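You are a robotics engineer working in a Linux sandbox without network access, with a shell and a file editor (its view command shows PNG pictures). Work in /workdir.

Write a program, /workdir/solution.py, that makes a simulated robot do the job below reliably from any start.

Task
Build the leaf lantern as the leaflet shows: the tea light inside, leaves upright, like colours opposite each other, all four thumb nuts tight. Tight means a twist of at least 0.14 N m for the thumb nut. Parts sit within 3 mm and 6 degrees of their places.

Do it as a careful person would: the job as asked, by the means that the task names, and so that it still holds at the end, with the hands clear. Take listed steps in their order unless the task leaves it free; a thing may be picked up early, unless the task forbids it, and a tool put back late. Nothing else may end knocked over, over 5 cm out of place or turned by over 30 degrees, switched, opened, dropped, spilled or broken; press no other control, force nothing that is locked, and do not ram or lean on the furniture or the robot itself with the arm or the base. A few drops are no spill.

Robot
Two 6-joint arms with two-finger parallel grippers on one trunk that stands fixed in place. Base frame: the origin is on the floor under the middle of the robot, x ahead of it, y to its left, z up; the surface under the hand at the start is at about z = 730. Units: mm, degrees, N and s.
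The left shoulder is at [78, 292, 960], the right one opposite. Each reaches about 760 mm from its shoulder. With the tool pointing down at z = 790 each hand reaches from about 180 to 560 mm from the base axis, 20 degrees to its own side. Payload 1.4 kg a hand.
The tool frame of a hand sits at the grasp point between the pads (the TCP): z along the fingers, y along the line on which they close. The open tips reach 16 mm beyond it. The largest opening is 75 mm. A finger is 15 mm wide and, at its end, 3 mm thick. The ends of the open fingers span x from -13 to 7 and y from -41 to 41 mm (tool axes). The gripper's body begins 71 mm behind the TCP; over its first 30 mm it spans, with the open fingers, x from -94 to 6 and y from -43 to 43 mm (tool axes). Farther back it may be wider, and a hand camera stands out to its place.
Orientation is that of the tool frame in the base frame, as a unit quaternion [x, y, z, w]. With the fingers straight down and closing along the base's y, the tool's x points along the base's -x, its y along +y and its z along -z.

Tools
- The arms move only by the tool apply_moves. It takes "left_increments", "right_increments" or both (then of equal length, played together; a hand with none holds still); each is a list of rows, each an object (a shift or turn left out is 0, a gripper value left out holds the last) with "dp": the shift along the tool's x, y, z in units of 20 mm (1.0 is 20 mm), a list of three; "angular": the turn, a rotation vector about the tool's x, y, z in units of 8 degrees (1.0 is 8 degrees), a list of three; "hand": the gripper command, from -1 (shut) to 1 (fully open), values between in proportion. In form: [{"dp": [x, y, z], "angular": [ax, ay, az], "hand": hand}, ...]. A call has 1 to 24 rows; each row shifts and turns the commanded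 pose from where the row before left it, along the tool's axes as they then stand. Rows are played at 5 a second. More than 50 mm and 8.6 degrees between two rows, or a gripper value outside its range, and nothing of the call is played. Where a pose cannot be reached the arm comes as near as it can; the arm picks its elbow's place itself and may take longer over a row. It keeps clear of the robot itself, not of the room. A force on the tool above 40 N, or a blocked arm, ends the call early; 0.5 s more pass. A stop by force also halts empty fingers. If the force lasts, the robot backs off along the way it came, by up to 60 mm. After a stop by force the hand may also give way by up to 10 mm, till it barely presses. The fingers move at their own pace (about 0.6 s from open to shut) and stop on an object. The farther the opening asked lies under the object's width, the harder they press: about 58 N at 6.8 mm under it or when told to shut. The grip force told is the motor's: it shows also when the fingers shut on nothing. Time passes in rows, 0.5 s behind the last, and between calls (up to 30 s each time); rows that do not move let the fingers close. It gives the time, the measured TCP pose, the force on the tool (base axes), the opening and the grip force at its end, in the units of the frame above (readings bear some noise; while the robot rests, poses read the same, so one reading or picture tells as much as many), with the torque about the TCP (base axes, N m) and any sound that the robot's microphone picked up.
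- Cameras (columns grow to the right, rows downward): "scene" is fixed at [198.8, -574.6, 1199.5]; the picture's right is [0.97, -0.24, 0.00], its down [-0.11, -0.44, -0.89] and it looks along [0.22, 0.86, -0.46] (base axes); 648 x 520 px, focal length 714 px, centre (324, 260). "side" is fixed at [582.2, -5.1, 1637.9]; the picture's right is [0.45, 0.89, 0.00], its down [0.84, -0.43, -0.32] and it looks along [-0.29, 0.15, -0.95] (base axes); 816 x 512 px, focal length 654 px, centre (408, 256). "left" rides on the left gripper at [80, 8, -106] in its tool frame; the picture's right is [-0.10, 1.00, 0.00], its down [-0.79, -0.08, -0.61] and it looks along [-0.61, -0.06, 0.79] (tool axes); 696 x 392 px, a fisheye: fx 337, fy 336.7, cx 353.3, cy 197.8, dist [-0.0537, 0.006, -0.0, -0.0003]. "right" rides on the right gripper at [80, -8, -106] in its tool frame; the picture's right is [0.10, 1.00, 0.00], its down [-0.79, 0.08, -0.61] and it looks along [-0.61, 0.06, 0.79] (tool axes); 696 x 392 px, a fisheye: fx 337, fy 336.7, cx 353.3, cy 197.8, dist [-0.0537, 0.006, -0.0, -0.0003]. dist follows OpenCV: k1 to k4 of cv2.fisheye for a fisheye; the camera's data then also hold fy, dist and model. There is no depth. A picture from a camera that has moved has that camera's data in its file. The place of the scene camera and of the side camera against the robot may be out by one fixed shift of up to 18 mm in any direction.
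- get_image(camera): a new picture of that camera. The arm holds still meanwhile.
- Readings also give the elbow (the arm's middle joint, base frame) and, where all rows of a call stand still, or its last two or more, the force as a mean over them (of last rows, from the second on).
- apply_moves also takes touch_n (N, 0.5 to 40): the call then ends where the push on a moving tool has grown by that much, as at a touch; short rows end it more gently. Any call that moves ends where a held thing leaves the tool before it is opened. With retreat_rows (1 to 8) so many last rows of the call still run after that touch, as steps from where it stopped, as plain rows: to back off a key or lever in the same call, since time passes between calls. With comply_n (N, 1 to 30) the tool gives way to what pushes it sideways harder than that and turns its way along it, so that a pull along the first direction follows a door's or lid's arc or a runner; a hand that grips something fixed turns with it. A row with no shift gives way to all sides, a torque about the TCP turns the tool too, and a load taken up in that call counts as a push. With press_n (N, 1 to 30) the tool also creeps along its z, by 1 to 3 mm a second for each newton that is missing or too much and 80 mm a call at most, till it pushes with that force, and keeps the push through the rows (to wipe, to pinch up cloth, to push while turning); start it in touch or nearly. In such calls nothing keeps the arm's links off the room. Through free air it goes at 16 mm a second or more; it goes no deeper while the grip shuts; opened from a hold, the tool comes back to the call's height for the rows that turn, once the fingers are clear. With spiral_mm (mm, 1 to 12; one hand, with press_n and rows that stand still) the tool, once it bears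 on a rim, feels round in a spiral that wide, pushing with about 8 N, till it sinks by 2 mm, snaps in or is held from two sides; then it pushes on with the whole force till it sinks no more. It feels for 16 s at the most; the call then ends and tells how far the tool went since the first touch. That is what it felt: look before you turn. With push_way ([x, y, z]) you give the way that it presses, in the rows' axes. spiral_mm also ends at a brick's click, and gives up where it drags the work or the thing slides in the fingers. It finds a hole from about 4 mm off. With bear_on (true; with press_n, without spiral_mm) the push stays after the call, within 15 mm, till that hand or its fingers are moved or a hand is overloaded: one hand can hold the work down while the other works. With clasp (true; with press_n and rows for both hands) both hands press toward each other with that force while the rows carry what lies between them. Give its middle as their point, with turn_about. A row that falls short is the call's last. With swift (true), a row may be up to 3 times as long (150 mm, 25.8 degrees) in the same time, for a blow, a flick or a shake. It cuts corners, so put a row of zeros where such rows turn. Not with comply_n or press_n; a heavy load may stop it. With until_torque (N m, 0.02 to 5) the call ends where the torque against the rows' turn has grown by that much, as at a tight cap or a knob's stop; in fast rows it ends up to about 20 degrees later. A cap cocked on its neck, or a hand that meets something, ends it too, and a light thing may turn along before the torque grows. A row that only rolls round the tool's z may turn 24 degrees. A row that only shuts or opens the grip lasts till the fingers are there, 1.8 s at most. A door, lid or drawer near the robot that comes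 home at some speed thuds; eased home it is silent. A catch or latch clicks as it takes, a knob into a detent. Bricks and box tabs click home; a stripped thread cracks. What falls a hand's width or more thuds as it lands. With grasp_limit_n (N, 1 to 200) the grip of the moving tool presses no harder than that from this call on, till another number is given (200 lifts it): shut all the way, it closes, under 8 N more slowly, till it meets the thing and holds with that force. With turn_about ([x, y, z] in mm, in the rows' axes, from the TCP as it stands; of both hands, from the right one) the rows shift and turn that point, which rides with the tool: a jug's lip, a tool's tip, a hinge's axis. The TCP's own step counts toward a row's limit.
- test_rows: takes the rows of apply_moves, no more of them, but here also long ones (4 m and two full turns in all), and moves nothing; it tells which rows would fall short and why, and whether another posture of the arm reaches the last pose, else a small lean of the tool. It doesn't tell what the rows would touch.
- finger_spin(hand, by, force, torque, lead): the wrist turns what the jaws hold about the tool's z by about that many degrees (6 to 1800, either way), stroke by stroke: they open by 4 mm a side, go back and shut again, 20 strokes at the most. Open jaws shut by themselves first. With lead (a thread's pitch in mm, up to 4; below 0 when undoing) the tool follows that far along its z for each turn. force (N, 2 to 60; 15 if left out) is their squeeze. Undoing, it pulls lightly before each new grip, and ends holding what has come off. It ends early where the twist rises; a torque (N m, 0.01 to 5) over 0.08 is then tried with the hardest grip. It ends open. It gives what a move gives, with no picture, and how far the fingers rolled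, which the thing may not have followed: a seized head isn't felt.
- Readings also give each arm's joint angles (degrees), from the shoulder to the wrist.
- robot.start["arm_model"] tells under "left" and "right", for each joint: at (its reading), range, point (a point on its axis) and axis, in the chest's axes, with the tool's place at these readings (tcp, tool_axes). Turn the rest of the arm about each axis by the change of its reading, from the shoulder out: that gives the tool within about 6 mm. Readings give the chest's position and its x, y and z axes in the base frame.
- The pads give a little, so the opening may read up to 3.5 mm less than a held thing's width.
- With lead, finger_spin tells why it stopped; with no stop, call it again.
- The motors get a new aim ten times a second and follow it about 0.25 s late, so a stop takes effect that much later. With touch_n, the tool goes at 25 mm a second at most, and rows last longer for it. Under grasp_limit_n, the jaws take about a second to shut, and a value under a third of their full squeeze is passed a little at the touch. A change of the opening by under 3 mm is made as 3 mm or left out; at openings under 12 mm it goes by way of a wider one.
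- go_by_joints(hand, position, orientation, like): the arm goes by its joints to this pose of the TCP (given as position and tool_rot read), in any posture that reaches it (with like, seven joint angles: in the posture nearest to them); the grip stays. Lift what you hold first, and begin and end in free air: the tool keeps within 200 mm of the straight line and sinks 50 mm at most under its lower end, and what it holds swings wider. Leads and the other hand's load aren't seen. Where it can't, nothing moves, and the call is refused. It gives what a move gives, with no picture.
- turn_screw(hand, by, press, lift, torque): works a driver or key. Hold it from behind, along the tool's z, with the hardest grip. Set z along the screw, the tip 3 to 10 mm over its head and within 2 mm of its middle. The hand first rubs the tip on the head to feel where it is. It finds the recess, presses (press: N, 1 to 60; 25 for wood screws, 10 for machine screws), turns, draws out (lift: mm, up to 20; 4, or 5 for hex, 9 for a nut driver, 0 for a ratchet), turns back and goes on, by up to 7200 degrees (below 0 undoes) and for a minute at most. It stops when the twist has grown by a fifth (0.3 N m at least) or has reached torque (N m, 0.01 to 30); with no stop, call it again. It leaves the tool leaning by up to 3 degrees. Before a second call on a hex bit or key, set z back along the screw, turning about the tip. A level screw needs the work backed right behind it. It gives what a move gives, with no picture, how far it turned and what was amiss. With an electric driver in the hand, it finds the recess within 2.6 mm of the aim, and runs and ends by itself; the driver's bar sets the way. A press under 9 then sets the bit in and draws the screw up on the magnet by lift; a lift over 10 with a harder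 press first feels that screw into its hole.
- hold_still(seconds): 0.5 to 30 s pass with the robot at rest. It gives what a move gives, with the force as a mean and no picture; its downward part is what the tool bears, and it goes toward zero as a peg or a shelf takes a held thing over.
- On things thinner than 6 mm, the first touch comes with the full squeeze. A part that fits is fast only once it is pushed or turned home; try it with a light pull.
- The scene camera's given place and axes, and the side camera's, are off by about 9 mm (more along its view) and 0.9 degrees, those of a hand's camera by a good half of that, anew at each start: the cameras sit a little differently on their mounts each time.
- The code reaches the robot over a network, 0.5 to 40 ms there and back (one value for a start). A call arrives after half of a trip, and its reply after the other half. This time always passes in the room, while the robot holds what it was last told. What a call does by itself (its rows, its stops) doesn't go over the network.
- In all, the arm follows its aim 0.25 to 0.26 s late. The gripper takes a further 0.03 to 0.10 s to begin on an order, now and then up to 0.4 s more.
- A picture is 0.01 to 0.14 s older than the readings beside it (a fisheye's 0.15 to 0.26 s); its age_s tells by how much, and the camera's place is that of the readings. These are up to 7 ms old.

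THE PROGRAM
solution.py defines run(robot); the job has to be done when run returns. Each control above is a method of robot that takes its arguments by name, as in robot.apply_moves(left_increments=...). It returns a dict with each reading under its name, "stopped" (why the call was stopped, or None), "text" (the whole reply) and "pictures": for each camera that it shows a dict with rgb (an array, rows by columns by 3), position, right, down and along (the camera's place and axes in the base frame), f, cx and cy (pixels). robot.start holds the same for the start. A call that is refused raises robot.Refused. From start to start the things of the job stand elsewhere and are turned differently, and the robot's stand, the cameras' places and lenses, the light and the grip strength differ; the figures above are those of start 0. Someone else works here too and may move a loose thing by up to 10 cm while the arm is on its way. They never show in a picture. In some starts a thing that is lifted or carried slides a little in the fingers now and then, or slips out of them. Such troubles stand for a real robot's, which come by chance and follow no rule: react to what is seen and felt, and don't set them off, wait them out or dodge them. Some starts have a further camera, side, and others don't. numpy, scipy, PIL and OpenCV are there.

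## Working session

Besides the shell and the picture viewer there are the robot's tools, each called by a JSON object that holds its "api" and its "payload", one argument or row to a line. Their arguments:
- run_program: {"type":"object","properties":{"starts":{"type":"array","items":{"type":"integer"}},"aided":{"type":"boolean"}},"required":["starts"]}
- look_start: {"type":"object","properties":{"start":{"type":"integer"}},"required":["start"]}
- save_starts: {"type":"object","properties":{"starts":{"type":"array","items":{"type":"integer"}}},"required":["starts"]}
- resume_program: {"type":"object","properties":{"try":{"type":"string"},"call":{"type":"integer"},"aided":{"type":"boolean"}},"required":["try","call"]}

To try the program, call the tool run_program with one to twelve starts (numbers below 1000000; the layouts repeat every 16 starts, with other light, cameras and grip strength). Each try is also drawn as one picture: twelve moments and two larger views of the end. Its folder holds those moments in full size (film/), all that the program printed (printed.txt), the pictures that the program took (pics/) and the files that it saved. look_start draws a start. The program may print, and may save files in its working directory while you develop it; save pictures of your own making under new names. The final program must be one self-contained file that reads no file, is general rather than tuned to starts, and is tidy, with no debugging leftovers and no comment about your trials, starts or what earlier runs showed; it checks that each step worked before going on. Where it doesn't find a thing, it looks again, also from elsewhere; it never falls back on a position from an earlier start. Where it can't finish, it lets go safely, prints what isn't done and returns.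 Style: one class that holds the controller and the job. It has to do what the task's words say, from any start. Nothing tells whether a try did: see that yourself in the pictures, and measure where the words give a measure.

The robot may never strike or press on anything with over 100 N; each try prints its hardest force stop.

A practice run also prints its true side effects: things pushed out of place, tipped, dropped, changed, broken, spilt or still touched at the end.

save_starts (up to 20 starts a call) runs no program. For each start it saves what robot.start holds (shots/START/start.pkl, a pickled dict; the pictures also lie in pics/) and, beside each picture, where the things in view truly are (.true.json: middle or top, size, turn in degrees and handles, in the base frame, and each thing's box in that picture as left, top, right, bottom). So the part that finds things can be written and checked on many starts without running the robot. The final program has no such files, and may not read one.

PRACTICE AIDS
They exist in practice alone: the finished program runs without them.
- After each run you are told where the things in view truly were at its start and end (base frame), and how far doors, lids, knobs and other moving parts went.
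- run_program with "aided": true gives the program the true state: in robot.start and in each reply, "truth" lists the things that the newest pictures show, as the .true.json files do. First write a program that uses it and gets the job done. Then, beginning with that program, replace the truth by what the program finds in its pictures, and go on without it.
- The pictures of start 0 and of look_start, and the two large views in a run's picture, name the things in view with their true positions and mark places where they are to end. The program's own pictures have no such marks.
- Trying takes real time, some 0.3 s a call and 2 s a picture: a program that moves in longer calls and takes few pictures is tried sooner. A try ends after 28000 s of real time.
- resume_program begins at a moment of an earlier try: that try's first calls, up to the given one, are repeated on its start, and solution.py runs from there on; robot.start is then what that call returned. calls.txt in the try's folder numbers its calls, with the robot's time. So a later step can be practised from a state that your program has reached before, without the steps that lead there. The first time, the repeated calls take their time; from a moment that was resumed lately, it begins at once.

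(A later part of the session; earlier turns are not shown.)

```bash
cd /workdir; for d in runs/02[5-9]_* runs/03[0-7]_*; do f=$d/printed.txt; [ -f $f ] || continue; s=$(grep -o "\(\*drop \)\?\[![0-9]* [^]]*\]\( @[a-z0-9]* [-0-9,]* L[0-9]*\)\?" $f | cut -c1-110 | head -6 | tr '\n' ' '); echo "$(basename $d): $s $(grep -o 'not finished.*' $f | cut -c1-120)"; done | cut -c1-520
```

```text
025_start17: [!1482 the right hand has missed the thumb nut] [!1496 the right hand has missed the thumb nut] [!1511 the right hand has missed the thumb nut] [!1527 the right hand has missed the thumb nut] [!1543 the right hand has missed the thumb nut] [!1559 the right hand has missed the thumb nut]  
026_start200: *drop [!189 the post slipped out of the fingers] @post3 15,65,12 L90 *drop [!319 the post slipped out of the fingers] @post0 3,65,11 L90 *drop [!405 the thumb nut slipped out of the fingers] @nut3 -62,93,7 L0 *drop [!455 the thumb nut slipped out of the fingers] @nut2 -37,12,8 L1  
026_start201: [!73 the tea light is nowhere to be seen] [!92 the tea light is nowhere to be seen] [!111 the tea light is nowhere to be seen] @light 56,-142,17 L0 *drop [!206 the tea light slipped out of the fingers] [!228 the tea light is nowhere to be seen] [!250 the tea light is nowhere to be seen]  
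026_start202: *drop [!271 the post slipped out of the fingers] @post2 -50,259,50 L0 *drop [!348 the post slipped out of the fingers] @post3 25,163,10 L90 *drop [!433 the thumb nut slipped out of the fingers] @nut0 -34,-58,27 L90 [!444 no hand can take the thumb nut from where it has fallen] [!444 no hand can take the thumb nut from where it has fallen] [!444 no hand can take the thumb nut from where it has fallen]  
026_start203: *drop [!47 the tea light slipped out of the fingers] @light -164,-24,17 L1 *drop [!258 the post slipped out of the fingers] @post3 48,248,15 L90 *drop [!348 the post slipped out of the fingers] @post2 -49,259,50 L0 *drop [!423 the post slipped out of the fingers] @post1 -50,205,50 L0 *drop [!485 the thumb nut slipped out of the fingers] @nut3 -137,209,7 L0  
026_start204: *drop [!47 the tea light slipped out of the fingers] @light -99,75,17 L0 [!104 the thumb nut is not where it was] @nut0 -92,-155,7 L0 *drop [!328 the post slipped out of the fingers] @post1 -50,205,50 L0 *drop [!399 the post slipped out of the fingers] @post0 7,110,10 L90 *drop [!503 the thumb nut slipped out of the fingers] @nut1 -121,87,7 L0 *drop [!561 the thumb nut slipped out of the fingers] @nut3 -106,149,7 L0  
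026_start205: *drop [!80 the post slipped out of the fingers] @post0 -50,150,50 L0 *drop [!152 the post slipped out of the fingers] @post3 -15,235,21 L77 [!161 no hand can take the post from where it has fallen] [!161 no hand can take the post from where it has fallen] [!161 no hand can take the post from where it has fallen] *drop [!181 the post slipped out of the fingers]  
026_start206: *drop [!46 the tea light slipped out of the fingers] @light -117,81,17 L0 *drop [!194 the post slipped out of the fingers] @post0 -49,150,50 L0 *drop [!259 the post slipped out of the fingers] [!265 there is no free way for the left hand] [!271 there is no free way for the left hand] [!277 there is no free way for the left hand]  
026_start207: *drop [!200 the post slipped out of the fingers] @post3 -50,315,50 L1 *drop [!273 the post slipped out of the fingers] @post2 -50,259,50 L0 *drop [!340 the post slipped out of the fingers] @post1 -51,205,50 L0 *drop [!451 the thumb nut slipped out of the fingers] @nut1 -127,163,7 L0 *drop [!499 the thumb nut slipped out of the fingers] @nut0 58,125,7 L180 [!530 the thumb nut has not stayed as it was put] @nut0 -109,124,10 L90  
026_start208: *drop [!152 the post slipped out of the fingers] @post3 -1,289,50 L0 *drop [!221 the post slipped out of the fingers] @post0 61,15,51 L0 *drop [!286 the post slipped out of the fingers] @post1 34,44,51 L0 *drop [!433 the thumb nut slipped out of the fingers] @nut0 -7,-135,24 L0 [!472 the thumb nut has not stayed on its rod] @nut0 -26,22,11 L90 [!501 the thumb nut has not stayed as it was put]  
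026_start209: *drop [!46 the tea light slipped out of the fingers] @light -43,-273,16 L0 *drop [!204 the post slipped out of the fingers] @post0 -81,189,22 L78 *drop [!298 the post slipped out of the fingers] @post3 35,318,10 L90 *drop [!456 the post slipped out of the fingers] @post1 2,107,10 L90 *drop [!551 the thumb nut slipped out of the fingers] @nut0 -139,159,7 L0 *drop [!616 the thumb nut slipped out of the fingers] @nut1 -58,67,10 L90  
026_start211: *drop [!46 the tea light slipped out of the fingers] @light -148,-61,14 L132 [!63 the tea light is not where it was] @light -147,-61,14 L132 [!100 the tea light has not stayed as it was put] @light -106,-123,24 L57 [!117 the tea light was not between the fingers] *drop [!176 the post slipped out of the fingers] @post3 48,222,50 L0 *drop [!243 the post slipped out of the fingers] @post2 39,143,50 L0  
026_start214: *drop [!110 the post slipped out of the fingers] @post0 -49,150,50 L0 [!125 the right hand did not get there: out of reach] *drop [!228 the post slipped out of the fingers] [!229 there is no free way for the left hand] [!229 there is no free way for the left hand] [!229 there is no free way for the left hand]  
027_start12: [!538 the pane slipped out of the fingers] [!593 the pane is nowhere to be seen] [!647 the pane is nowhere to be seen] [!701 the pane is nowhere to be seen] [!755 the pane is nowhere to be seen] [!809 the pane is nowhere to be seen]  not finished: the panes and all after that are not done, because the pane is nowhere to be seen.
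027_start14: [!536 the thumb nut is not where it was]  
027_start32: [!997 the thumb nut is not on its rod] [!1279 the left hand did not get there: out of reach] [!1296 the left hand did not get there: out of reach]  
027_start34: [!869 the thumb nut is not on its rod] [!1279 the right hand is far from its work] [!1286 the right hand is far from its work] [!1293 the right hand is far from its work] [!1300 the right hand is far from its work] [!1307 the right hand is far from its work]  not finished: the thumb nuts and all after that are not done, because the right hand is far from its work.
027_start38: [!69 the left hand did not get there: stopped in row 3 (left hand): the arm] [!83 the tea light is not where it was] [!94 the tea light is not where it was] [!105 the tea light is not where it was]  
027_start39: [!888 the thumb nut is not on its rod]  
027_start40:  
027_start41: [!1327 the left hand is held up by something] [!1330 the left hand is held up by something] [!1330 no hand can move the lantern] [!1330 no hand can move the lantern] [!1330 no hand can move the lantern] [!1330 no hand can move the lantern]  not finished: the dome and all after that are not done, because no hand can move the lantern.
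027_start42: [!1001 the thumb nut is not where it was] [!1451 the left hand did not get there: stopped in row 4 (left hand): the hel]  
027_start43: [!482 the right hand did not get there: out of reach] [!1408 the right hand did not get there: out of reach]  
027_start45: [!928 the thumb nut is not where it was]  
027_start47: [!480 the pane slipped out of the fingers] [!535 the pane is nowhere to be seen] [!589 the pane is nowhere to be seen] [!643 the pane is nowhere to be seen] [!697 the pane is nowhere to be seen] [!751 the pane is nowhere to be seen]  not finished: the panes and all after that are not done, because the pane is nowhere to be seen.
028_start12:  
028_start21:  
028_start43:  
028_start47:  
028_start53:  
028_start59:  
028_start60:  
028_start63:  
029_start11:  
029_start12:  
029_start15:  
029_start21:  
029_start28:  
029_start43:  
029_start47:  
029_start5:  
029_start53:  
029_start59:  
029_start60:  
029_start63:  
030_start60:  
031_start60:  
032_start12:  
032_start21:  
032_start43:  
032_start47:  
032_start53:  
032_start59:  
032_start60:  
032_start63:  
033_start64: [!1437 the left hand did not get there: out of reach] [!1440 the left hand did not get there: out of reach]  
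033_start66: [!942 the thumb nut slipped out of the fingers]  
033_start67: [!636 the thumb nut is not where it was]  
033_start69:  
033_start70: [!37 the right hand did not get there: stopped in row 2 (right hand): the f] [!38 no hand can take the tea light from where it has fallen] [!39 no hand can take the tea light from where it has fallen] [!39 no hand can take the tea light from where it has fallen] [!39 no hand can take the tea light from where it has fallen] [!39 no hand can take the tea light from where it has fallen]  not finished: the tea light and all after that are not done, because no hand can take the tea light from where it has f
033_start71: [!432 the pane has not stayed as it was put] [!1001 the thumb nut is not on its rod]  
033_start72:  
033_start73: [!443 the right hand does not get the pane in] [!546 the right hand does not get the pane in] [!736 the right hand does not get the pane right down] [!766 the pane has not stayed as it was put]  
033_start74: [!405 the right hand does not get the pane right down] [!423 the right hand does not get the pane right down] [!457 the right hand does not get the pane right down] [!468 the right hand does not get the pane right down] [!491 the pane is not where it was] [!549 the pane is nowhere to be seen]  not finished: the panes and all after that are not done, because the pane is nowhere to be seen.
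033_start75: [!83 the thumb nut slipped out of the fingers] [!431 the right hand did not get there: out of reach] [!759 the thumb nut is not where it was] [!1175 the thumb nut is not on its rod] [!1585 the right hand did not get there: out of reach]  
033_start76: [!589 the pane has not stayed as it was put] [!1548 the right hand did not get there: out of reach]  
033_start79: [!113 the thumb nut slipped out of the fingers] [!244 the left hand does not get the post right down] [!276 the left hand does not get the post right down] [!307 the left hand does not get the post right down] [!349 the left hand does not get the post right down] [!381 the left hand does not get the post in]  
034_start80: [!811 the thumb nut is not on its rod] [!1442 the left hand did not get there: out of reach] [!1445 the left hand did not get there: out of reach]  
034_start81:  
034_start84:  
034_start85:  
034_start86: [!41 the tea light was not between the fingers] [!148 the post slipped out of the fingers] [!580 the thumb nut is not on its rod] [!615 the thumb nut has not stayed as it was put] [!750 the thumb nut slipped out of the fingers] [!1454 the left hand did not get there: stopped in row 4 (left hand): the hel]  
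034_start89:  
034_start90:  
034_start91: [!873 the thumb nut is not where it was]  
034_start92: [!530 the pane is not where it was] [!584 the pane is nowhere to be seen] [!638 the pane is nowhere to be seen] [!692 the pane is nowhere to be seen] [!746 the pane is nowhere to be seen] [!800 the pane is nowhere to be seen]  not finished: the panes and all after that are not done, because the pane is nowhere to be seen.
034_start93:  
034_start94:  
034_start95:  
035_start100: *drop [!88 the post slipped out of the fingers] @post0 112,100,11 L89 *drop [!230 the post slipped out of the fingers] @post2 -49,258,50 L1 *drop [!681 the dome slipped out of the fingers] @dome 88,-129,18 L0  
035_start102: *drop [!248 the post slipped out of the fingers] @post3 -38,239,25 L90 *drop [!550 the roof slipped out of the fingers] @roof 114,111,55 L47 [!562 the left hand finds no free way] [!562 the left hand finds no free way] [!562 the left hand finds no free way] [!562 the left hand finds no free way]  
035_start103: *drop [!138 the tea light slipped out of the fingers] @light -97,-266,16 L0 *drop [!655 the thumb nut slipped out of the fingers] @nut2 -64,52,7 L0  
035_start104: *drop [!539 the roof slipped out of the fingers] @roof 62,70,-4 L180 [!548 the roof lies where no hand can take it] @roof 62,70,-4 L180 [!556 the roof lies where no hand can take it] @roof 62,70,-4 L180 [!563 the roof lies where no hand can take it] @roof 62,70,-4 L180 [!570 the roof lies where no hand can take it] *drop [!639 the thumb nut slipped out of the fingers] @nut1 -60,92,7 L0  
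035_start107: *drop [!327 the post slipped out of the fingers] @post1 -120,236,10 L90 *drop [!666 the thumb nut slipped out of the fingers] @nut2 -11,-113,7 L0 *drop [!769 the dome slipped out of the fingers] @dome -73,-257,18 L0  
035_start109: *drop [!120 the post slipped out of the fingers] @post3 -49,315,50 L0 *drop [!475 the roof slipped out of the fingers] @roof 112,177,11 L0 *drop [!530 the thumb nut slipped out of the fingers] @nut2 39,-172,7 L0 *drop [!581 the thumb nut slipped out of the fingers] @nut1 -98,72,7 L0 *drop [!642 the thumb nut slipped out of the fingers] @nut3 -60,-63,7 L0 *drop [!708 the dome slipped out of the fingers] @dome -56,-334,18 L0  
035_start110:  
035_start111: *drop [!46 the tea light slipped out of the fingers] @light -145,-72,17 L0 [!134 the thumb nut slipped out of the fingers] @nut2 -72,102,7 L0 [!618 the pane slipped out of the fingers] @pane3 133,-237,49 L4 *drop [!705 the roof slipped out of the fingers] @roof 63,238,11 L0 *drop [!758 the thumb nut slipped out of the fingers] @nut3 -26,-58,8 L0 *drop [!866 the thumb nut slipped out of the fingers] @nut0 3,108,7 L0  
035_start113: [!35 the tea light is not where it was] @light -47,-225,16 L0 [!56 the right hand did not get there: out of reach] [!58 the right hand did not get there: out of reach] [!59 the right hand did not get there: out of reach] [!60 the right hand did not get there: out of reach] *drop [!188 the post slipped out of the fingers] @post3 54,322,10 L90  
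035_start114: *drop [!45 the tea light slipped out of the fingers] @light -34,-109,14 L131 [!74 the right hand did not get there: out of reach] [!89 the tea light has not stayed as it was put] @light 100,-354,16 L4 [!101 the tea light is not where it was] @light -82,-166,17 L0 [!121 the tea light is not where it was] *drop [!595 the roof slipped out of the fingers] @roof 100,197,11 L0  
035_start117: [!56 the thumb nut is not where it was] @nut2 -47,4,7 L1 *drop [!178 the tea light slipped out of the fingers] @light -169,-232,15 L1 *drop [!232 the post slipped out of the fingers] @post2 59,202,10 L90 [!246 the left hand does not see the post] [!251 the left hand does not see the post] [!252 the post lies where no hand can take it] @post2 59,202,11 L90  
035_start124: *drop [!47 the tea light slipped out of the fingers] @light -164,44,17 L1 *drop [!602 the roof slipped out of the fingers] @roof 125,276,11 L0 *drop [!719 the thumb nut slipped out of the fingers] @nut1 -103,101,7 L0 *drop [!778 the dome slipped out of the fingers] @dome -93,-130,18 L0  
036_start300:  
036_start301:  
036_start302: [!770 the thumb nut slipped out of the fingers] [!783 the thumb nut lies where no hand can take it] [!795 the thumb nut lies where no hand can take it] [!807 the thumb nut lies where no hand can take it] [!819 the thumb nut lies where no hand can take it] [!831 the thumb nut lies where no hand can take it]  not finished: the thumb nuts and all after that are not done, because the thumb nut lies where no hand can take it.
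036_start303:  
036_start305: [!1414 the dome is not where it was]  
036_start307: [!883 the thumb nut lies where no hand can take it] [!893 the thumb nut lies where no hand can take it] [!904 the thumb nut lies where no hand can take it] [!915 the thumb nut lies where no hand can take it] [!926 the thumb nut lies where no hand can take it] [!937 the thumb nut lies where no hand can take it]  not finished: the thumb nuts and all after that are not done, because the thumb nut lies where no hand can take it.
036_start309:  
036_start310: [!506 the roof is not where it was]  
036_start312:  
036_start313: [!1375 the dome slipped out of the fingers] [!1397 the dome slipped out of the fingers]  
036_start314: [!529 the roof is not where it was] [!1154 the right hand is held up by something] [!1167 the right hand is held up by something]  
036_start315: [!1039 the thumb nut slipped out of the fingers] [!1571 the lantern slipped out of the fingers]  
037_start320: *drop [!550 the thumb nut slipped out of the fingers] @nut0 -27,-83,126 L0 [!614 the thumb nut slipped out of the fingers] @nut3 -93,-54,7 L0 [!1444 the left hand did not get there: out of reach]  
037_start321: *drop [!630 the thumb nut slipped out of the fingers] @nut0 -82,94,7 L0 *drop [!1476 the dome slipped out of the fingers] @dome -112,-271,18 L0  
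037_start323: *drop [!515 the thumb nut slipped out of the fingers] @nut1 -155,-67,7 L0 *drop [!576 the thumb nut slipped out of the fingers] @nut3 -45,19,7 L5 *drop [!760 the thumb nut slipped out of the fingers] @nut0 -108,-45,7 L0 *drop [!1652 the dome slipped out of the fingers] @dome -69,-322,18 L0  
037_start324: [!124 the post slipped out of the fingers] @post3 147,65,12 L90 [!133 the post lies where no hand can take it] @post3 147,66,12 L90 [!236 the post lies where no hand can take it] @post3 147,65,12 L90 [!245 the post lies where no hand can take it] @post3 147,65,12 L90 [!252 the post lies where no hand can take it] @post3 147,65,12 L90 [!259 the post lies where no hand can take it] @post3 147,65,12 L90  not finished: the posts and all after that are not done, because the post lies where no hand can take
037_start325: *drop [!601 the thumb nut slipped out of the fingers] @nut2 -53,-3,129 L179 [!633 the thumb nut has not stayed as it was put] @nut2 -129,78,10 L90 [!699 the thumb nut is not where it was] @nut1 -100,147,7 L0 *drop [!748 the thumb nut slipped out of the fingers] @nut0 -18,79,8 L0 *drop [!805 the thumb nut slipped out of the fingers] @nut3 -92,-9,126 L180 [!836 the thumb nut has not stayed as it was put] @nut3 -145,76,10 L91  not finished: the dome and all after that are not done, because the dome is no
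037_start326: *drop [!553 the thumb nut slipped out of the fingers] @nut0 40,164,10 L90  
037_start327: [!683 the thumb nut slipped out of the fingers] @nut0 68,56,8 L0 *drop [!734 the thumb nut slipped out of the fingers] @nut3 -75,-8,7 L0 *drop [!1598 the dome slipped out of the fingers] @dome -16,-156,18 L0  
037_start329: *drop [!508 the thumb nut slipped out of the fingers] @nut2 -36,8,9 L0 *drop [!564 the thumb nut slipped out of the fingers] @nut1 -6,64,8 L0 *drop [!697 the thumb nut slipped out of the fingers] @nut0 -85,-156,10 L90 [!945 the left hand is held up by something] [!1563 the left hand did not get there: stopped in row 4 (left hand): the hel]  
037_start330: *drop [!599 the thumb nut slipped out of the fingers] @nut1 -94,-51,10 L90 [!619 the right hand does not see the thumb nut] *drop [!724 the thumb nut slipped out of the fingers] @nut3 -16,-34,7 L178 [!923 the thumb nut lies where no hand can take it] @nut3 -16,-33,8 L178 *drop [!950 the thumb nut slipped out of the fingers] @nut2 -114,4,7 L180 [!978 the thumb nut has not stayed as it was put] @nut2 -100,29,10 L92  not finished: the dome and all after that are not done, because the dome lies where no h
037_start331: *drop [!607 the thumb nut slipped out of the fingers] @nut0 -10,-111,7 L0 *drop [!659 the thumb nut slipped out of the fingers] @nut2 -137,206,7 L0 *drop [!709 the thumb nut slipped out of the fingers] @nut1 -58,-94,7 L0 *drop [!779 the thumb nut slipped out of the fingers] @nut3 -107,-77,7 L180 [!808 the thumb nut has not stayed as it was put] @nut3 -156,-112,10 L88  
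037_start334: *drop [!1462 the dome slipped out of the fingers] @dome 17,-178,23 L8  
037_start339: [!244 the left hand does not get the post right down] [!382 the left hand does not get the post right down] [!593 the roof slipped out of the fingers] @roof 125,215,11 L0 *drop [!681 the thumb nut slipped out of the fingers] @nut2 -57,87,7 L0 [!755 the thumb nut slipped out of the fingers] @nut1 -137,19,7 L0 [!838 the thumb nut slipped out of the fingers] @nut1 23,-16,128 L90  not finished: the thumb nuts and all after that are not done, because the thumb nut lies where no hand can take it.
```

```bash
cd /workdir; cat src/g_plan.py
```

```text
    # ------------------------------------------------------------------------ choosing how to take a part

    def strain(self, hand, goal, rise, opening, skylines):
        """How awkward it is to come down to this pose from rise mm above; infinite where that can't be done.

        An empty hand keeps some room in reserve, for the part may come to lie otherwise in the fingers than planned."""
        goals = [shifted(goal, height * Z) for height in (rise, 0)]
        reading = self.reading_for(hand, goal, 1)
        joints = [joints_of(hand, shifted(reading, height * Z)) for height in (rise, 0)]
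        margin, reserve = min(margin for _, margin in joints), 0 if self.arms[hand].load else 2
        if margin < 2 + reserve or meets_robot(reading, opening):
            return np.inf
        failures = sum(length(twist_between(goal, barred) / [1, 1, 5, 0.3, 0.3, 0.3]) < 30
                       for other, barred in self.barred if other == hand)
        roll = joints[1][0][5]
        cramped = [self.headroom(with_motor(gripper_skin(opening), roll), goals, skyline) < reserve - 1.5 for skyline in skylines]
        if cramped[0] or failures > 1:
            return np.inf
        sight = np.linspace((goals[0] @ self.arms[hand].mount)[:3, 3], place(goal, PAD), 20)
        blind = (sight[:, 2] < skylines[1](sight)).any()
        across = max(0, 40 - SIDE[hand] * reading[1, 3]) / 25
        return max(0, 30 - margin) / 4 + abs(roll) / 40 + across + 3 * sum(cramped) + 8 * blind + 8 * failures

    def skylines(self, *without, extra=()):
        return [self.skyline(margin, without, extra=extra) for margin in (1, 3, 6)]

    def seat_pose(self, seat):
        return self.where(seat.parent) @ seat.frame

    def best_turn(self, hand, name, grip, seat, skylines, opening):
        """Strain and pose of the part for the easiest of the like ways in which it can sit in the seat, held with this grip."""
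        kind, options = self.parts[name].kind, []
        lean = leaning(kind, grip) if seat.free else None
        for spin in [upright([0, 0, 0], yaw) @ lean for yaw in range(0, 360, 30)] if seat.free else kind.turns:
            frame = self.seat_pose(seat) @ spin
            strain = np.inf if seat.free and skylines[2](place(frame, kind.skin)).max() > 2 else 0.0
            for yaw in range(0, seat.sweep + 1, 30):
                if strain < np.inf:
                    strain = max(strain, self.strain(hand, frame @ upright([0, 0, 0], -yaw) @ grip, seat.hover, opening, skylines))
            options.append((strain, spin))
        return min(options, key=lambda option: option[0])

    def plan(self, name, target, limit=np.inf, grips=None):
        """The hand and the grip that best take the part to the target seat; no hand, if none does it for less than the limit."""
        part, kind, skylines = self.parts[name], self.parts[name].kind, self.skylines(name)
        source, best = seat(np.eye(4), hover=kind.rise, parent=name), SimpleNamespace(cost=limit, hand=None)
        held = part.parent in HANDS
        for cost, grip in [(0, inverse(part.local))] if held else sorted(grips or kind.grips, key=lambda entry: entry[0]):
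            for hand in [part.parent] if held else HANDS:
                if cost < best.cost:
                    first, spin = (0, np.eye(4)) if held else self.best_turn(hand, name, grip, source, skylines, kind.opening)
                    if cost + first < best.cost:
                        hold = grip if held else squared(grip)
                        second, last_spin = self.best_turn(hand, name, hold, target, skylines, kind.release)
                        if cost + first + second < best.cost:
                            end = self.seat_pose(target) @ last_spin
                            best = SimpleNamespace(cost=cost + first + second, name=name, hand=hand,
                                                   grip=spin @ grip, end=end, goal=end @ hold)
        return best

    def plan_righting(self, name, limit=np.inf):
        """How to take a part that has fallen over: from above, with the fingers slanted toward its foot as far as may be."""
        kind, skylines, best = self.parts[name].kind, self.skylines(name), SimpleNamespace(cost=limit, hand=None)
        flips = [np.eye(4), pose(POST_HEIGHT * Z, turn(X * 180))][:1 + (name in POSTS)]
        spots = list(islice(self.free_spots(name), 20))
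        holds = sorted((abs(tilt - 10) / 4 + 3 * rank + abs(yaw) + RELAYING * (abs(tilt) > CROSSWISE), waist, tilt, yaw)
                       for rank, waist in enumerate(kind.waists) for tilt in range(-175, 180, 5)
                       for yaw in ([0] if kind.small else [0, -12, 12, -22, 22]))
        for (cost, *hold), flip, spin in product(holds, flips, kind.turns):
            frame = self.where(name) @ flip @ spin
            tool = frame @ grip(*hold)
            if cost < best.cost and tool[2, 2] < -0.6 and abs(tool[2, 1]) < (0.14 if kind.small else 0.72):
                lift = max(0, 1.5 - self.headroom(gripper_skin(kind.opening), [tool], skylines[0]))
                taken = inverse(frame) @ shifted(tool, lift * Z)
                for hand in HANDS if lift < 9 and not (kind.small and fouls(kind, taken)) else ():
                    total = cost + lift / 2 + self.strain(hand, frame @ taken, kind.rise, kind.opening, skylines)
                    endings = (self.best_turn(hand, name, taken, spot, skylines, kind.release)[0] for spot in spots)
                    if total < best.cost and any(strain < 12 for strain in endings):
                        best = SimpleNamespace(cost=total, hand=hand, frame=frame, grip=taken)
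        return best

    def ease(self, name, frame, skylines):
        """The least cost of taking the part from this pose."""
        kind, source, best = self.parts[name].kind, seat(frame, hover=self.parts[name].kind.rise, parent=None), np.inf
        for cost, grip in sorted(kind.grips, key=lambda entry: entry[0]):
            for hand in HANDS:
                if cost < best:
                    best = min(best, cost + self.best_turn(hand, name, grip, source, skylines, kind.opening)[0])
        return best

    def lookout(self, hand, work):
        """A pose from which the hand can watch the lantern, across the line of sight of the other one at work there."""
        skylines, best = [self.skyline(margin) for margin in (8, 15)], (np.inf, None)
        sight = unit((work[0] @ self.arms[OTHER[hand]].mount)[:2, 2])
        for distance in (190, 220, 260):
            for bearing in SIDE[hand] * np.arange(60, 166, 15):
                way = turn(Z * bearing) @ X
                goal = pointing(self.where("base")[:3, 3] + distance * way + (130 + 0.35 * distance) * Z, bearing + 180, 30)
                cost = distance / 15 + 12 * (way[:2] @ sight) ** 2 - 3 * (length(goal[:3, 3] - self.where(hand)[:3, 3]) < 12)
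                cost += self.strain(hand, goal, 0, 75, skylines)
                if cost < best[0] and self.gaps(hand, [goal], work).min() > 36:
                    best = (cost, goal)
        return best[1]

    def plan_strokes(self, name, pinned):
        """How one hand can turn a nut in long and easy strokes; if pinned, while the other one's fingertips hold the roof down.

        A stroke is a whole number of the nut's eight flats."""
        axis, skylines, best = self.rod_axis(name, NUT_DOWN + 1.5), self.skylines(name), SimpleNamespace(cost=np.inf)
        yaws = np.arange(0, 360, 15)
        for hand in HANDS:
            pins = [(tilt / 10 + self.strain(OTHER[hand], pin, 20, 0, skylines), pin)
                    for spot in PIN_SPOTS if pinned and length(place(self.where("base"), spot) - axis[:3, 3]) > 100
                    for tilt in (10, 25, 40) for yaw in yaws[::2]
                    for pin in [self.where("base") @ pose(spot) @ grip_above(2.5, tilt, yaw)]]
            pins = [(cost, pin) for cost, pin in pins if cost < np.inf]
            pins.append((40, self.true_pose(OTHER[hand], mirrored(OTHER[hand], *REST))))
            for tilt in (0, 10, 20, 30):
                grip = grip_above(NUT_GRIP, tilt)
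                goals = [axis @ upright([0, 0, 0], yaw) @ grip for yaw in yaws]
                gaps = self.gaps(hand, goals, [pin for _, pin in pins], (34, 0))
                strains = np.c_[[self.strain(hand, goal, 20, 34, skylines) for goal in goals]] + [cost for cost, _ in pins]
                strains += np.where(gaps < 12, np.inf, np.maximum(35 - gaps, 0) / 5)
                for flats in (1, 2, 3, 4):
                    costs = np.max([np.roll(strains, k, 0) for k in range(3 * flats + 1)], 0) + tilt / 10 + 30 / flats
                    first, choice = np.unravel_index(costs.argmin(), costs.shape)
                    if costs.min() < best.cost:
                        best = SimpleNamespace(cost=costs.min(), name=name, hand=hand, grip=grip,
                                               first=yaws[first], last=yaws[first] - 45 * flats,
                                               pin=pins[choice][1] if choice < len(pins) - 1 else None, anchor=axis[:3, 3], pull=0)
        if best.cost == np.inf:
            raise self.Trouble("no hand can turn the thumb nut there")
        return best

    # ------------------------------------------------------------------------ choosing where to work

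    def lane(self, site):
        """The strip of board over which the base slides between its mat and the site."""
        corners = np.c_[rectangle(66, 66), np.full(4, BASE_TOP)]
        return np.vstack([place(frame, corners) for frame in (pose(MAT), self.where("base"), site)])

    def surroundings(self, name, site):
        """Skylines as they will be when the part's turn comes."""
        lantern = place(pose(MAT) if name == "dome" else site, np.c_[rectangle(66, 66), np.full(4, 135)])
        return self.skylines(name, "base", extra=[lantern])

    def in_lane(self, names, site):
        """Which of these things stand in the way of the base."""
        lane = self.skyline(10, self.parts, extra=[self.lane(site)])
        return [name for name in names if lane(place(self.where(name), skin(self.parts[name].form))).max() > 5]

    def loose(self):
        return [name for name in ("light", *NUTS, "dome") if name in self.parts and not self.parts[name].parent]

    def sites(self, ahead, left):
        """Poses on the board at these distances ahead of the robot and to its left."""
        return [pose(place(self.where("platform"), [x, y, BOARD_TOP]) * [1, 1, 0]) for x in ahead for y in left]

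    def choose_site(self):
        """Where the lantern can be built with the least trouble: the panes need it within close reach of the hands."""
        base, home, best = self.parts["base"], self.where("base"), (np.inf, None)
        for site in [home, *self.sites((415, 395, 375), range(-40, 61, 20))]:
            if site is not home and (self.in_lane(["room", "roof", *POSTS, *PANES], site) or site[0, 3] < 72 - BOARD[0]):
                continue
            cost = (site is not home) * (8 + 4 * len(self.in_lane(self.loose(), site)) + length(site[:3, 3] - home[:3, 3]) / 50)
            base.local = site
            for place_for_pane in PANE_SEATS:
                cost += self.plan(PANES[1], place_for_pane, best[0] - cost).cost if cost < best[0] else 0
            base.local = home
            if cost < best[0]:
                best = (cost, site)
        if best[1] is None:
            raise self.Trouble("there is no place where the hands reach all round the lantern")
        return best[1]

    def site_clear_of(self, name):
        """Where the lantern can be carried in a straight line to leave more room round the part, if anywhere."""
        here, spot, ground = self.where("base"), self.where(name)[:3, 3], self.skyline(3, ["base"])
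        footprint, best = np.mgrid[-66:67:6, -66:67:6, 0:1].reshape(3, -1).T, (length(here[:3, 3] - spot) + 15, None)
        for site in self.sites(range(355, 456, 20), range(-140, 141, 20)):
            way = length(site[:3, 3] - here[:3, 3])
            gain = min(length(site[:3, 3] - spot), 220) - way / 8
            if gain > best[0]:
                heights = ground(np.array([place(between(here, site, share), footprint) for share in np.linspace(10 / way, 1, 12)]))
                if heights.max() < 2 and heights[-1].min() >= 0:
                    best = (gain, site)
        return best[1]

    def free_spots(self, name):
        """Seats on the board for a part that is to be put down, the handiest first."""
        part = self.parts[name]
        if name in PANES:
            others = [self.where(other)[:3, 3] for other in PANES if other in self.parts and other != name]
            yield from (slot for slot in RACK_SLOTS if all(length(slot.frame[:3, 3] - other) > 20 for other in others))
            return
        radius = length(part.kind.skin[:, :2]).max()
        taken, ground = self.skyline(int(radius) + 22, [name], extra=[self.lane(self.site)]), self.skyline(int(radius), self.parts)
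        far_x, far_y = BOARD - radius
        spots = np.mgrid[12 - far_x:far_x:16, 12 - far_y:far_y:16, 0:1].reshape(3, -1).T
        spots = spots[(taken(spots) < 1.5) & (ground(spots) == 0)]
        handy = length(place(inverse(self.where("platform")), spots)[:, :2] - [350, 0])
        spots = spots[np.argsort(length(spots - self.where(name)[:3, 3]) + handy)]
        while len(spots):
            yield seat(upright(spots[0], yaw_of(self.where(name))), hover=part.kind.lift, parent=None, free=True)
            spots = spots[length(spots - spots[0]) > 30]

    def plan_aside(self, name, onward=None):
        """The plan for taking the part to a free spot, and that spot. From there it is easily taken to the onward seat, if any."""
        part, later, best = self.parts[name], self.surroundings(name, self.site), (np.inf, None, None)
        for count, spot in enumerate(self.free_spots(name)):
            if count > (5 if best[0] < RELAYING else 40):
                break
            plan = self.plan(name, spot, best[0])
            if plan.hand:
                laid = name in POSTS and lean_of(plan.end) > 45
                end = plan.end if laid else upright(spot.frame[:3, 3], yaw_of(plan.end))
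                self.parts[name] = SimpleNamespace(**dict(vars(part), local=end, parent=None))
                if laid:
                    cost = plan.cost + self.plan_righting(name, best[0] - plan.cost).cost
                elif onward:
                    cost = plan.cost + self.plan(name, onward, best[0] - plan.cost).cost
                else:
                    cost = plan.cost + self.ease(name, end, later)
                self.parts[name] = part
                if cost < best[0] - 0.01:
                    best = (cost, plan, spot)
        return best[1:]
```

```bash
cd /workdir; cat src/e_find.py; cat runs/037_start339/printed.txt | cut -c1-1500
```

```text
    # ------------------------------------------------------------------------ finding things

    def plan_view(self, view, frame, half_x, half_y, cell):
        """The picture laid onto the level plane of the frame, and where that plane can be seen."""
        xs, ys = np.arange(-half_x, half_x + cell / 2, cell), np.arange(-half_y, half_y + cell / 2, cell)
        grid = np.stack(np.broadcast_arrays(xs[:, None], ys, 0.0), -1)
        pixels = project(view.lens, place(inverse(self.eye(view)) @ frame, grid)).astype(np.float32)
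        seen = cv2.remap(view.inside.astype(np.uint8), pixels, None, cv2.INTER_NEAREST) > 0
        rgb = cv2.remap(view.rgb, pixels, None, cv2.INTER_LINEAR)
        return SimpleNamespace(rgb=rgb, inside=seen, pixels=pixels, grid=grid, cell=cell, frame=frame)

    @staticmethod
    def materials(view):
        """Where a view shows wood, the green mat, black, white or brass, judged against the wood."""
        red, green, blue = np.moveaxis(2.2 * np.log(cv2.GaussianBlur(view.rgb, (0, 0), 0.7) + 4), -1, 0)
        tones = np.stack([green, green - red, blue - green], -1)
        warm = view.inside & (tones[..., 1] < -0.2) & (view.rgb[..., 0] > 100)
        if warm.sum() < 50:
            warm = np.ones_like(warm)
        level, greener, bluer = np.moveaxis(tones - np.median(tones[warm], 0), -1, 0)
        kinds = {"wood": (level > -0.8) & (np.abs(greener) < 0.25) & (np.abs(bluer) < 0.5),
                 "mat": (level < -0.7) & (greener > 0.22) & (bluer < 0.45),
                 "black": (level < -1.3) & (greener > 0.15) & (bluer >= 0.45) | (level < -2.4) & (bluer > 0.1),
                 "white": (level > -0.6) & (greener > 0.15) & (bluer > 0.25) | (level > 0.55) & (bluer > 0.1),
                 "brass": (bluer < -0.35) & (greener < 0.3)}
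        return {kind: (found & view.inside).astype(np.float32) for kind, found in kinds.items()}

    @staticmethod
    def best_square(plan, layers, yaws):
        """The place and yaw at which square bands (map, from, to) are best filled, and how well."""
        reach = int(1.42 * max(outer for _, _, outer in layers) / plan.cell)
        offsets = np.stack(np.meshgrid(*[np.arange(-reach, reach + 1) * plan.cell] * 2, indexing="ij"), -1)
        best = (-1.0, None)
        for yaw in yaws:
            distance = np.abs(offsets @ turn(Z * yaw)[:2, :2]).max(-1)
            score = 1.0
            for layer, inner, outer in layers:
                band = ((distance >= inner) & (distance < outer)).astype(np.float32)
                filled, seen = (cv2.filter2D(image, -1, band / band.sum(), borderType=cv2.BORDER_CONSTANT)
                                for image in (layer, plan.inside.astype(np.float32)))
                score = score * np.maximum(filled, 0) / (seen + 0.15) * 1.15
            cell = np.unravel_index(score.argmax(), score.shape)
            if score[cell] > best[0]:
                best = (score[cell], plan.frame @ upright(plan.grid[cell], yaw))
        return best

    def spot_board(self, view):
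        """Score and pose of the board, as far as the pose of the view's hand is right."""
        plan = self.plan_view(self.freeze(copy(view)), self.arms[view.hand].stand @ upright([450, 0, BOARD_TOP]), 300, 400, 4)
        kinds = self.materials(plan)
        layers = [(kinds["mat"] + kinds["black"], 0, 70), (kinds["mat"], 70, 93), (kinds["wood"], 100, 120)]
        score, middle = self.best_square(plan, layers, range(-20, 21, 4))
        return score, middle @ pose(-MAT * [1, 1, 0])

    def edge_map(self, views, frame, half_x, half_y):
        """Edges that the views agree on in the level plane of the frame, as complex numbers of twice their direction."""
        total, weights = 0j, 0.3
        for view in views:
            plan = self.plan_view(view, frame, half_x, half_y, CELL)
            detail = np.minimum(np.minimum(*(length(np.gradient(plan.pixels, axis=axis)) for axis in (0, 1))), 1.5)
            along_x, along_y = np.gradient(cv2.GaussianBlur(np.log(plan.rgb + 15), (0, 0), 0.8), axis=(0, 1))
            slope = along_x + 1j * along_y
            weight = plan.inside * detail ** 2
            total = total + weight * (slope ** 2).sum(-1) / ((np.abs(slope) ** 2).sum(-1) + 0.05 ** 2)
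            weights = weights + weight
        return total / weights, plan.grid

    def candidates(self, views, stance, centre, half_x, half_y):
        """Scores and poses, best first, at which a part might stand upright within that area."""
        edges, grid = self.edge_map(views, pose([*centre[:2], stance.height]), half_x + stance.radius, half_y + stance.radius)
        size = int(stance.radius / CELL) + 2
        scores = []
        for yaw in stance.yaws:
            points, tangents = (stance.edges[:, k:k + 3] @ turn(Z * yaw).T for k in (0, 3))
            stencil = np.zeros((2 * size + 1,) * 2, complex)
            cells = (points[:, :2] / CELL + size).round().astype(int)
            np.add.at(stencil, tuple(cells.T), -(tangents @ [1, 1j, 0]) ** 2 / len(points))
            scores.append(sum(cv2.filter2D(np.float32(share(edges)), -1, share(stencil), borderType=cv2.BORDER_CONSTANT)
                              for share in (np.real, np.imag)))
        score, yaw = np.max(scores, 0), np.array(stance.yaws)[np.argmax(scores, 0)]
        peaks = np.argwhere((score == cv2.dilate(score, np.ones((9, 9)))) & (score > 0.2))
        found = [(score[i, j], upright(grid[i, j] + [*centre[:2], 0], yaw[i, j])) for i, j in peaks]
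        return sorted(found, key=lambda entry: -entry[0])

    def evidence(self, view, material):
        """For each pixel: 1 where it shows this material on no known thing of it, -1 where nothing of it can be, else 0."""
        shows = self.materials(view)[material] > 0
        known = [name for name in self.parts if name not in HANDS]
        alike = [name for name in known if (self.parts[name].kind or KINDS["base"]).material == material and name != "room"]
        return np.float32(shows & ~self.silhouette(view, alike, 2)) - (~shows & view.inside & ~self.silhouette(view, known, 0))

    def fallen(self, kind, views):
        """Poses, best first, in which a part that has fallen anyhow would show its colour where the views do."""
        chance, ground = np.random.default_rng(0), self.skyline(0)
        maps = [cv2.GaussianBlur(self.evidence(view, kind.material), (0, 0), 1.2) for view in views]
        body = kind.skin[::len(kind.skin) // 150 + 1] - kind.middle

        def weight(points):
            total = 0
            for view, evidence in zip(views, maps):
                pixels = project(view.lens, place(inverse(view.eye), points))
                cells = np.clip(pixels.round().astype(int), 0, np.array(evidence.shape[::-1]) - 1)
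                total = total + np.minimum(*(factor * evidence[cells[..., 1], cells[..., 0]] for factor in (1, 2)))
            return total

        def rested(trials):
            """Places, rotations and scores for rows of x, y, yaw, lean and spin, each let down onto what stands there."""
            rotations = Rotation.from_euler("ZXZ", trials[:, 2:], degrees=True).as_matrix().transpose(0, 2, 1)
            places = trials[:, None, :3] * [1, 1, 0]
            points = places + (body - unit(body)) @ rotations
            places[:, 0, 2] = (ground(points) - (body @ rotations)[..., 2]).max(1)
            return places[:, 0], rotations.transpose(0, 2, 1), weight(places + (kind.paint - kind.middle) @ rotations).mean(1)

        cells = np.mgrid[-BOARD[0] - 40:BOARD[0] + 60:4, -BOARD[1] - 60:BOARD[1] + 60:4, TABLE + 2:160:4].reshape(3, -1).T
        cells = cells[cells[:, 2] > ground(cells)]
        odds = np.maximum(weight(cells) - 1.2, 0) ** 3
        if not odds.any():
            return []
        count, free = 5000, not kind.small
        trials = np.c_[chance.choice(cells[:, :2], count, p=odds / odds.sum()), chance.uniform(0, 360, count),
                       chance.choice(kind.leans, count), np.zeros(count)]
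        trials[::2, 3:] += free * chance.uniform(-1, 1, (count // 2, 2)) * [70, 20]
        spots = chance.choice(kind.paint - kind.middle, count)
        trials[:, :2] -= Rotation.from_euler("ZXZ", trials[:, 2:], degrees=True).apply(spots)[:, :2]
        scores = rested(trials)[2]
        for kept, rounds, step in ((1500, 8, 8), (500, 16, 4), (200, 30, 2)):
            order = np.argsort(-scores)[:kept]
            trials, scores = trials[order], scores[order]
            for _ in range(rounds):
                changes = chance.normal(size=(kept, 5)) * (chance.random((kept, 5)) < 0.5)
                others = trials + step * changes * [0.7, 0.7, 1, free, 2 * free]
                better = (found := rested(others)[2]) > scores
                trials[better], scores[better] = others[better], found[better]
        frames = []
        for middle, rotation, score in sorted(zip(*rested(trials)), key=lambda entry: -entry[2]):
            frame = pose(middle, rotation) @ pose(-kind.middle)
            ends = place(frame, kind.middle + [[0, 0, -25], [0, 0, 25]])
            if score > 0.3 * scores.max() and all(length(ends - other).max() > 9 for other, _ in frames):
                frames.append((ends, frame))
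        return [frame for _, frame in frames[:24]]

    def lying_posts(self, views):
        """Poses in which the edges suggest a post lying flat: on the board, or dark on dark on the roof or the base."""
        ground = self.skyline(0)
        face = rim(rectangle(10, POST_HEIGHT / 2), 0, step=CELL) + rim(rectangle(2.2, POST_HEIGHT / 2), 0, step=CELL)
        for level in (0, ROOF_PLATE, BASE_TOP):
            top = stance(face, level + 20, 180)
            frames = [frame for _, frame in self.candidates(views, top, [0, 0], *BOARD)
                      if abs(ground(place(frame, top.edges[:, :3] * [0.6, 0.9, 1])).max() - level) < 2]
            yield from (frame @ pose([0, POST_HEIGHT / 2, level + 10], turn(X * 90)) for frame in frames[:3])

    def settle(self, kind, frame):
        """Pose and slack of a part found in this pose: laid flat, where it is nearly so and on level ground."""
        lean = min(kind.leans, key=lambda lean: abs(lean - lean_of(frame)))
        axis = np.cross(Z, frame[:3, 2]) if 0 < lean < 180 else frame[:3, 0]
        rotation = turn(Z * np.degrees(np.arctan2(axis[1], axis[0]))) @ turn(X * lean)
        flat = pose(place(frame, kind.middle), rotation) @ pose(-kind.middle)
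        points = place(flat, kind.skin)
        heights = self.skyline(0)(points[points[:, 2] < points[:, 2].min() + 1])
        if abs(lean - lean_of(frame)) < 4 and np.ptp(heights) == 0 and abs(points[:, 2].min() - heights[0]) < 10:
            slack = (FLAT.reshape(2, 3) @ np.abs(rotation)).ravel()
            return lying(None, shifted(flat, (heights[0] - points[:, 2].min()) * Z), slack)
        return lying(None, frame, PROPPED)

    def locate(self, name, views, anyhow=True):
        """Looks for a missing part in these views: where it has been, upright on the table, and lying anyhow.

        Returns whether it is found."""
        part, kind, taken = self.missing[name], self.missing[name].kind, self.skyline(2)
        standing = self.candidates(views, kind.stance, [0, 0], *(BOARD + 25)) if kind.stance else []
        frames = [frame for _, frame in standing if taken(frame[:3, 3]) < 5][:4]
        frames += self.fallen(kind, views) if anyhow else []
        frames += list(self.lying_posts(views)) if name in POSTS else []
        twins = [self.where(other)[:3, 3] for other in self.parts if self.parts[other].kind is kind]
        guesses = [(0.12, haunt) for haunt in part.haunts
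                   if all(length((self.where(haunt["parent"]) @ haunt["local"])[:3, 3] - twin) > 15 for twin in twins)]
        guesses += [(0, self.settle(kind, frame)) for frame in frames]
        shows, self.parts[name], best = [self.materials(view)[kind.material] for view in views], part, (0.45, None)
        for bonus, guess in guesses:
            vars(part).update(guess)
            doubt = carried_spread(pose(kind.middle), np.multiply(part.slack, [3, 3, 3, 6, 6, 6]))
            self.fit(views, {name: (part.local, doubt)}, [name], (6, 4, 3, 2, 2))
            sights = [self.in_sight(view, place(self.where(name), kind.paint), name) for view in views]
            colours = np.concatenate([image[tuple(pixels[shown].round().astype(int).T[::-1])]
                                      for image, (pixels, shown) in zip(shows, sights)])
            score = part.support * part.marks / (part.marks + 8) * min(1, colours.sum() / (0.7 * len(colours) + 5)) + bonus
            if score > best[0]:
                best = (score, dict(guess, local=part.local, rest=part.local if part.slack is PROPPED else part.rest))
        if best[1] is None:
            del self.parts[name]
            return False
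        vars(part).update(best[1])
        del self.missing[name]
        return True

    def lose(self, name, reason):
        """Notes that a part's place is no longer known."""
        part = self.parts[name]
        if name == "base":
            vars(part).update(lying(None, upright([*self.where(name)[:2, 3], 0.5], yaw_of(self.where(name))), TIPPED))
        else:
            part.haunts += [] if part.parent in HANDS else [lying(part.parent, part.local, part.slack, part.rest)]
            part.lost_at = place(self.where(name), part.kind.middle)
            self.missing[name] = self.parts.pop(name)
        raise self.Trouble(f"the {part.kind.title} {reason}")

    def viewpoints(self, point):
        """Hands and poses to look from: first round about the point, then all over the table."""
        skylines, near = [self.skyline(margin, floor=40) for margin in (10, 15)], []
        for bearing in (180, 100, 260, 140, 220):
            way = turn(Z * bearing) @ X
            options = [(self.strain(hand, goal, 0, 75, skylines), hand, goal)
                       for hand in HANDS for distance, tilt in ((70, 0), (120, 12), (190, 28))
                       for goal in [pointing([*point[:2], 165] + distance * way, bearing + 180, tilt)]]
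            cost, hand, goal = min(options, key=lambda option: option[0])
            if cost < np.inf:
                near.append((hand, goal))
        return near + [(hand, self.true_pose(hand, mirrored(hand, *vantage))) for hand in HANDS for vantage in VANTAGES]

    def view_from(self, hand, goal):
        self.travel(hand, goal, 75)
        view = self.snap(hand)
        self.study([view], ["base"], (10, 6, 3, 2))
        return self.freeze(view)

    def search(self, name):
        """Looks for a missing part from one place after another."""
        views = []
        for hand, goal in self.viewpoints(self.missing[name].lost_at):
            with suppress(self.Trouble):
                views.append(self.view_from(hand, goal))
                if len(views) % 4 == 0 and self.locate(name, views):
                    return
        raise self.Trouble(f"the {self.missing[name].kind.title} is nowhere to be seen")

    def redness(self, name, views):
        """How much redder than green the leaf on a pane looks."""
        points = place(self.where(name), [[x, 0, z] for x in range(-18, 19, 3) for z in range(36, 76, 3)])
        total, weights = 0.0, 1e-9
        for view in views:
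            normal = self.where(name)[:3, 1]
            facing = unit(self.eye(view)[:3, 3] - points[0]) @ normal
            pixels, shown = self.in_sight(view, points + 2 * np.sign(facing) * normal)
            red, green, _ = view.rgb[tuple(pixels[shown].round().astype(int).T[::-1])].T
            total, weights = total + facing ** 2 * ((red - green) / (red + green + 20)).sum(), weights + facing ** 2 * shown.sum()
        return total / weights
survey 32; light 72; clear 94; bring 120; light 120; post3 194; [!244 the left hand does not get the post right down] post2 274; post1 327; [!382 the left hand does not get the post right down] post0 417; pane0 456; pane1 498; pane2 537; pane3 580; [!593 the roof slipped out of the fingers] @roof 125,215,11 L0 roof 635; nut3 668; *drop [!681 the thumb nut slipped out of the fingers] @nut2 -57,87,7 L0 nut2 717; [!755 the thumb nut slipped out of the fingers] @nut1 -137,19,7 L0 [!838 the thumb nut slipped out of the fingers] @nut1 23,-16,128 L90 [!849 the thumb nut lies where no hand can take it] @nut1 23,-16,128 L90 nut0 920; [!920 the thumb nut lies where no hand can take it] @nut1 19,-20,128 L90 [!929 the thumb nut lies where no hand can take it] @nut1 19,-20,128 L90 [!940 the thumb nut lies where no hand can take it] @nut1 19,-20,128 L90 [!951 the thumb nut lies where no hand can take it] @nut1 19,-20,128 L90 [!962 the thumb nut lies where no hand can take it] @nut1 19,-20,128 L90 [!973 the thumb nut lies where no hand can take it] @nut1 19,-20,128 L90 [!985 the thumb nut lies where no hand can take it] @nut1 19,-20,128 L90 [!996 the thumb nut lies where no hand can take it] The lantern is not finished: the thumb nuts and all after that are not done, because the thumb nut lies where no hand can take it.
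stand 999; 2012 s real, 311 cpu
```

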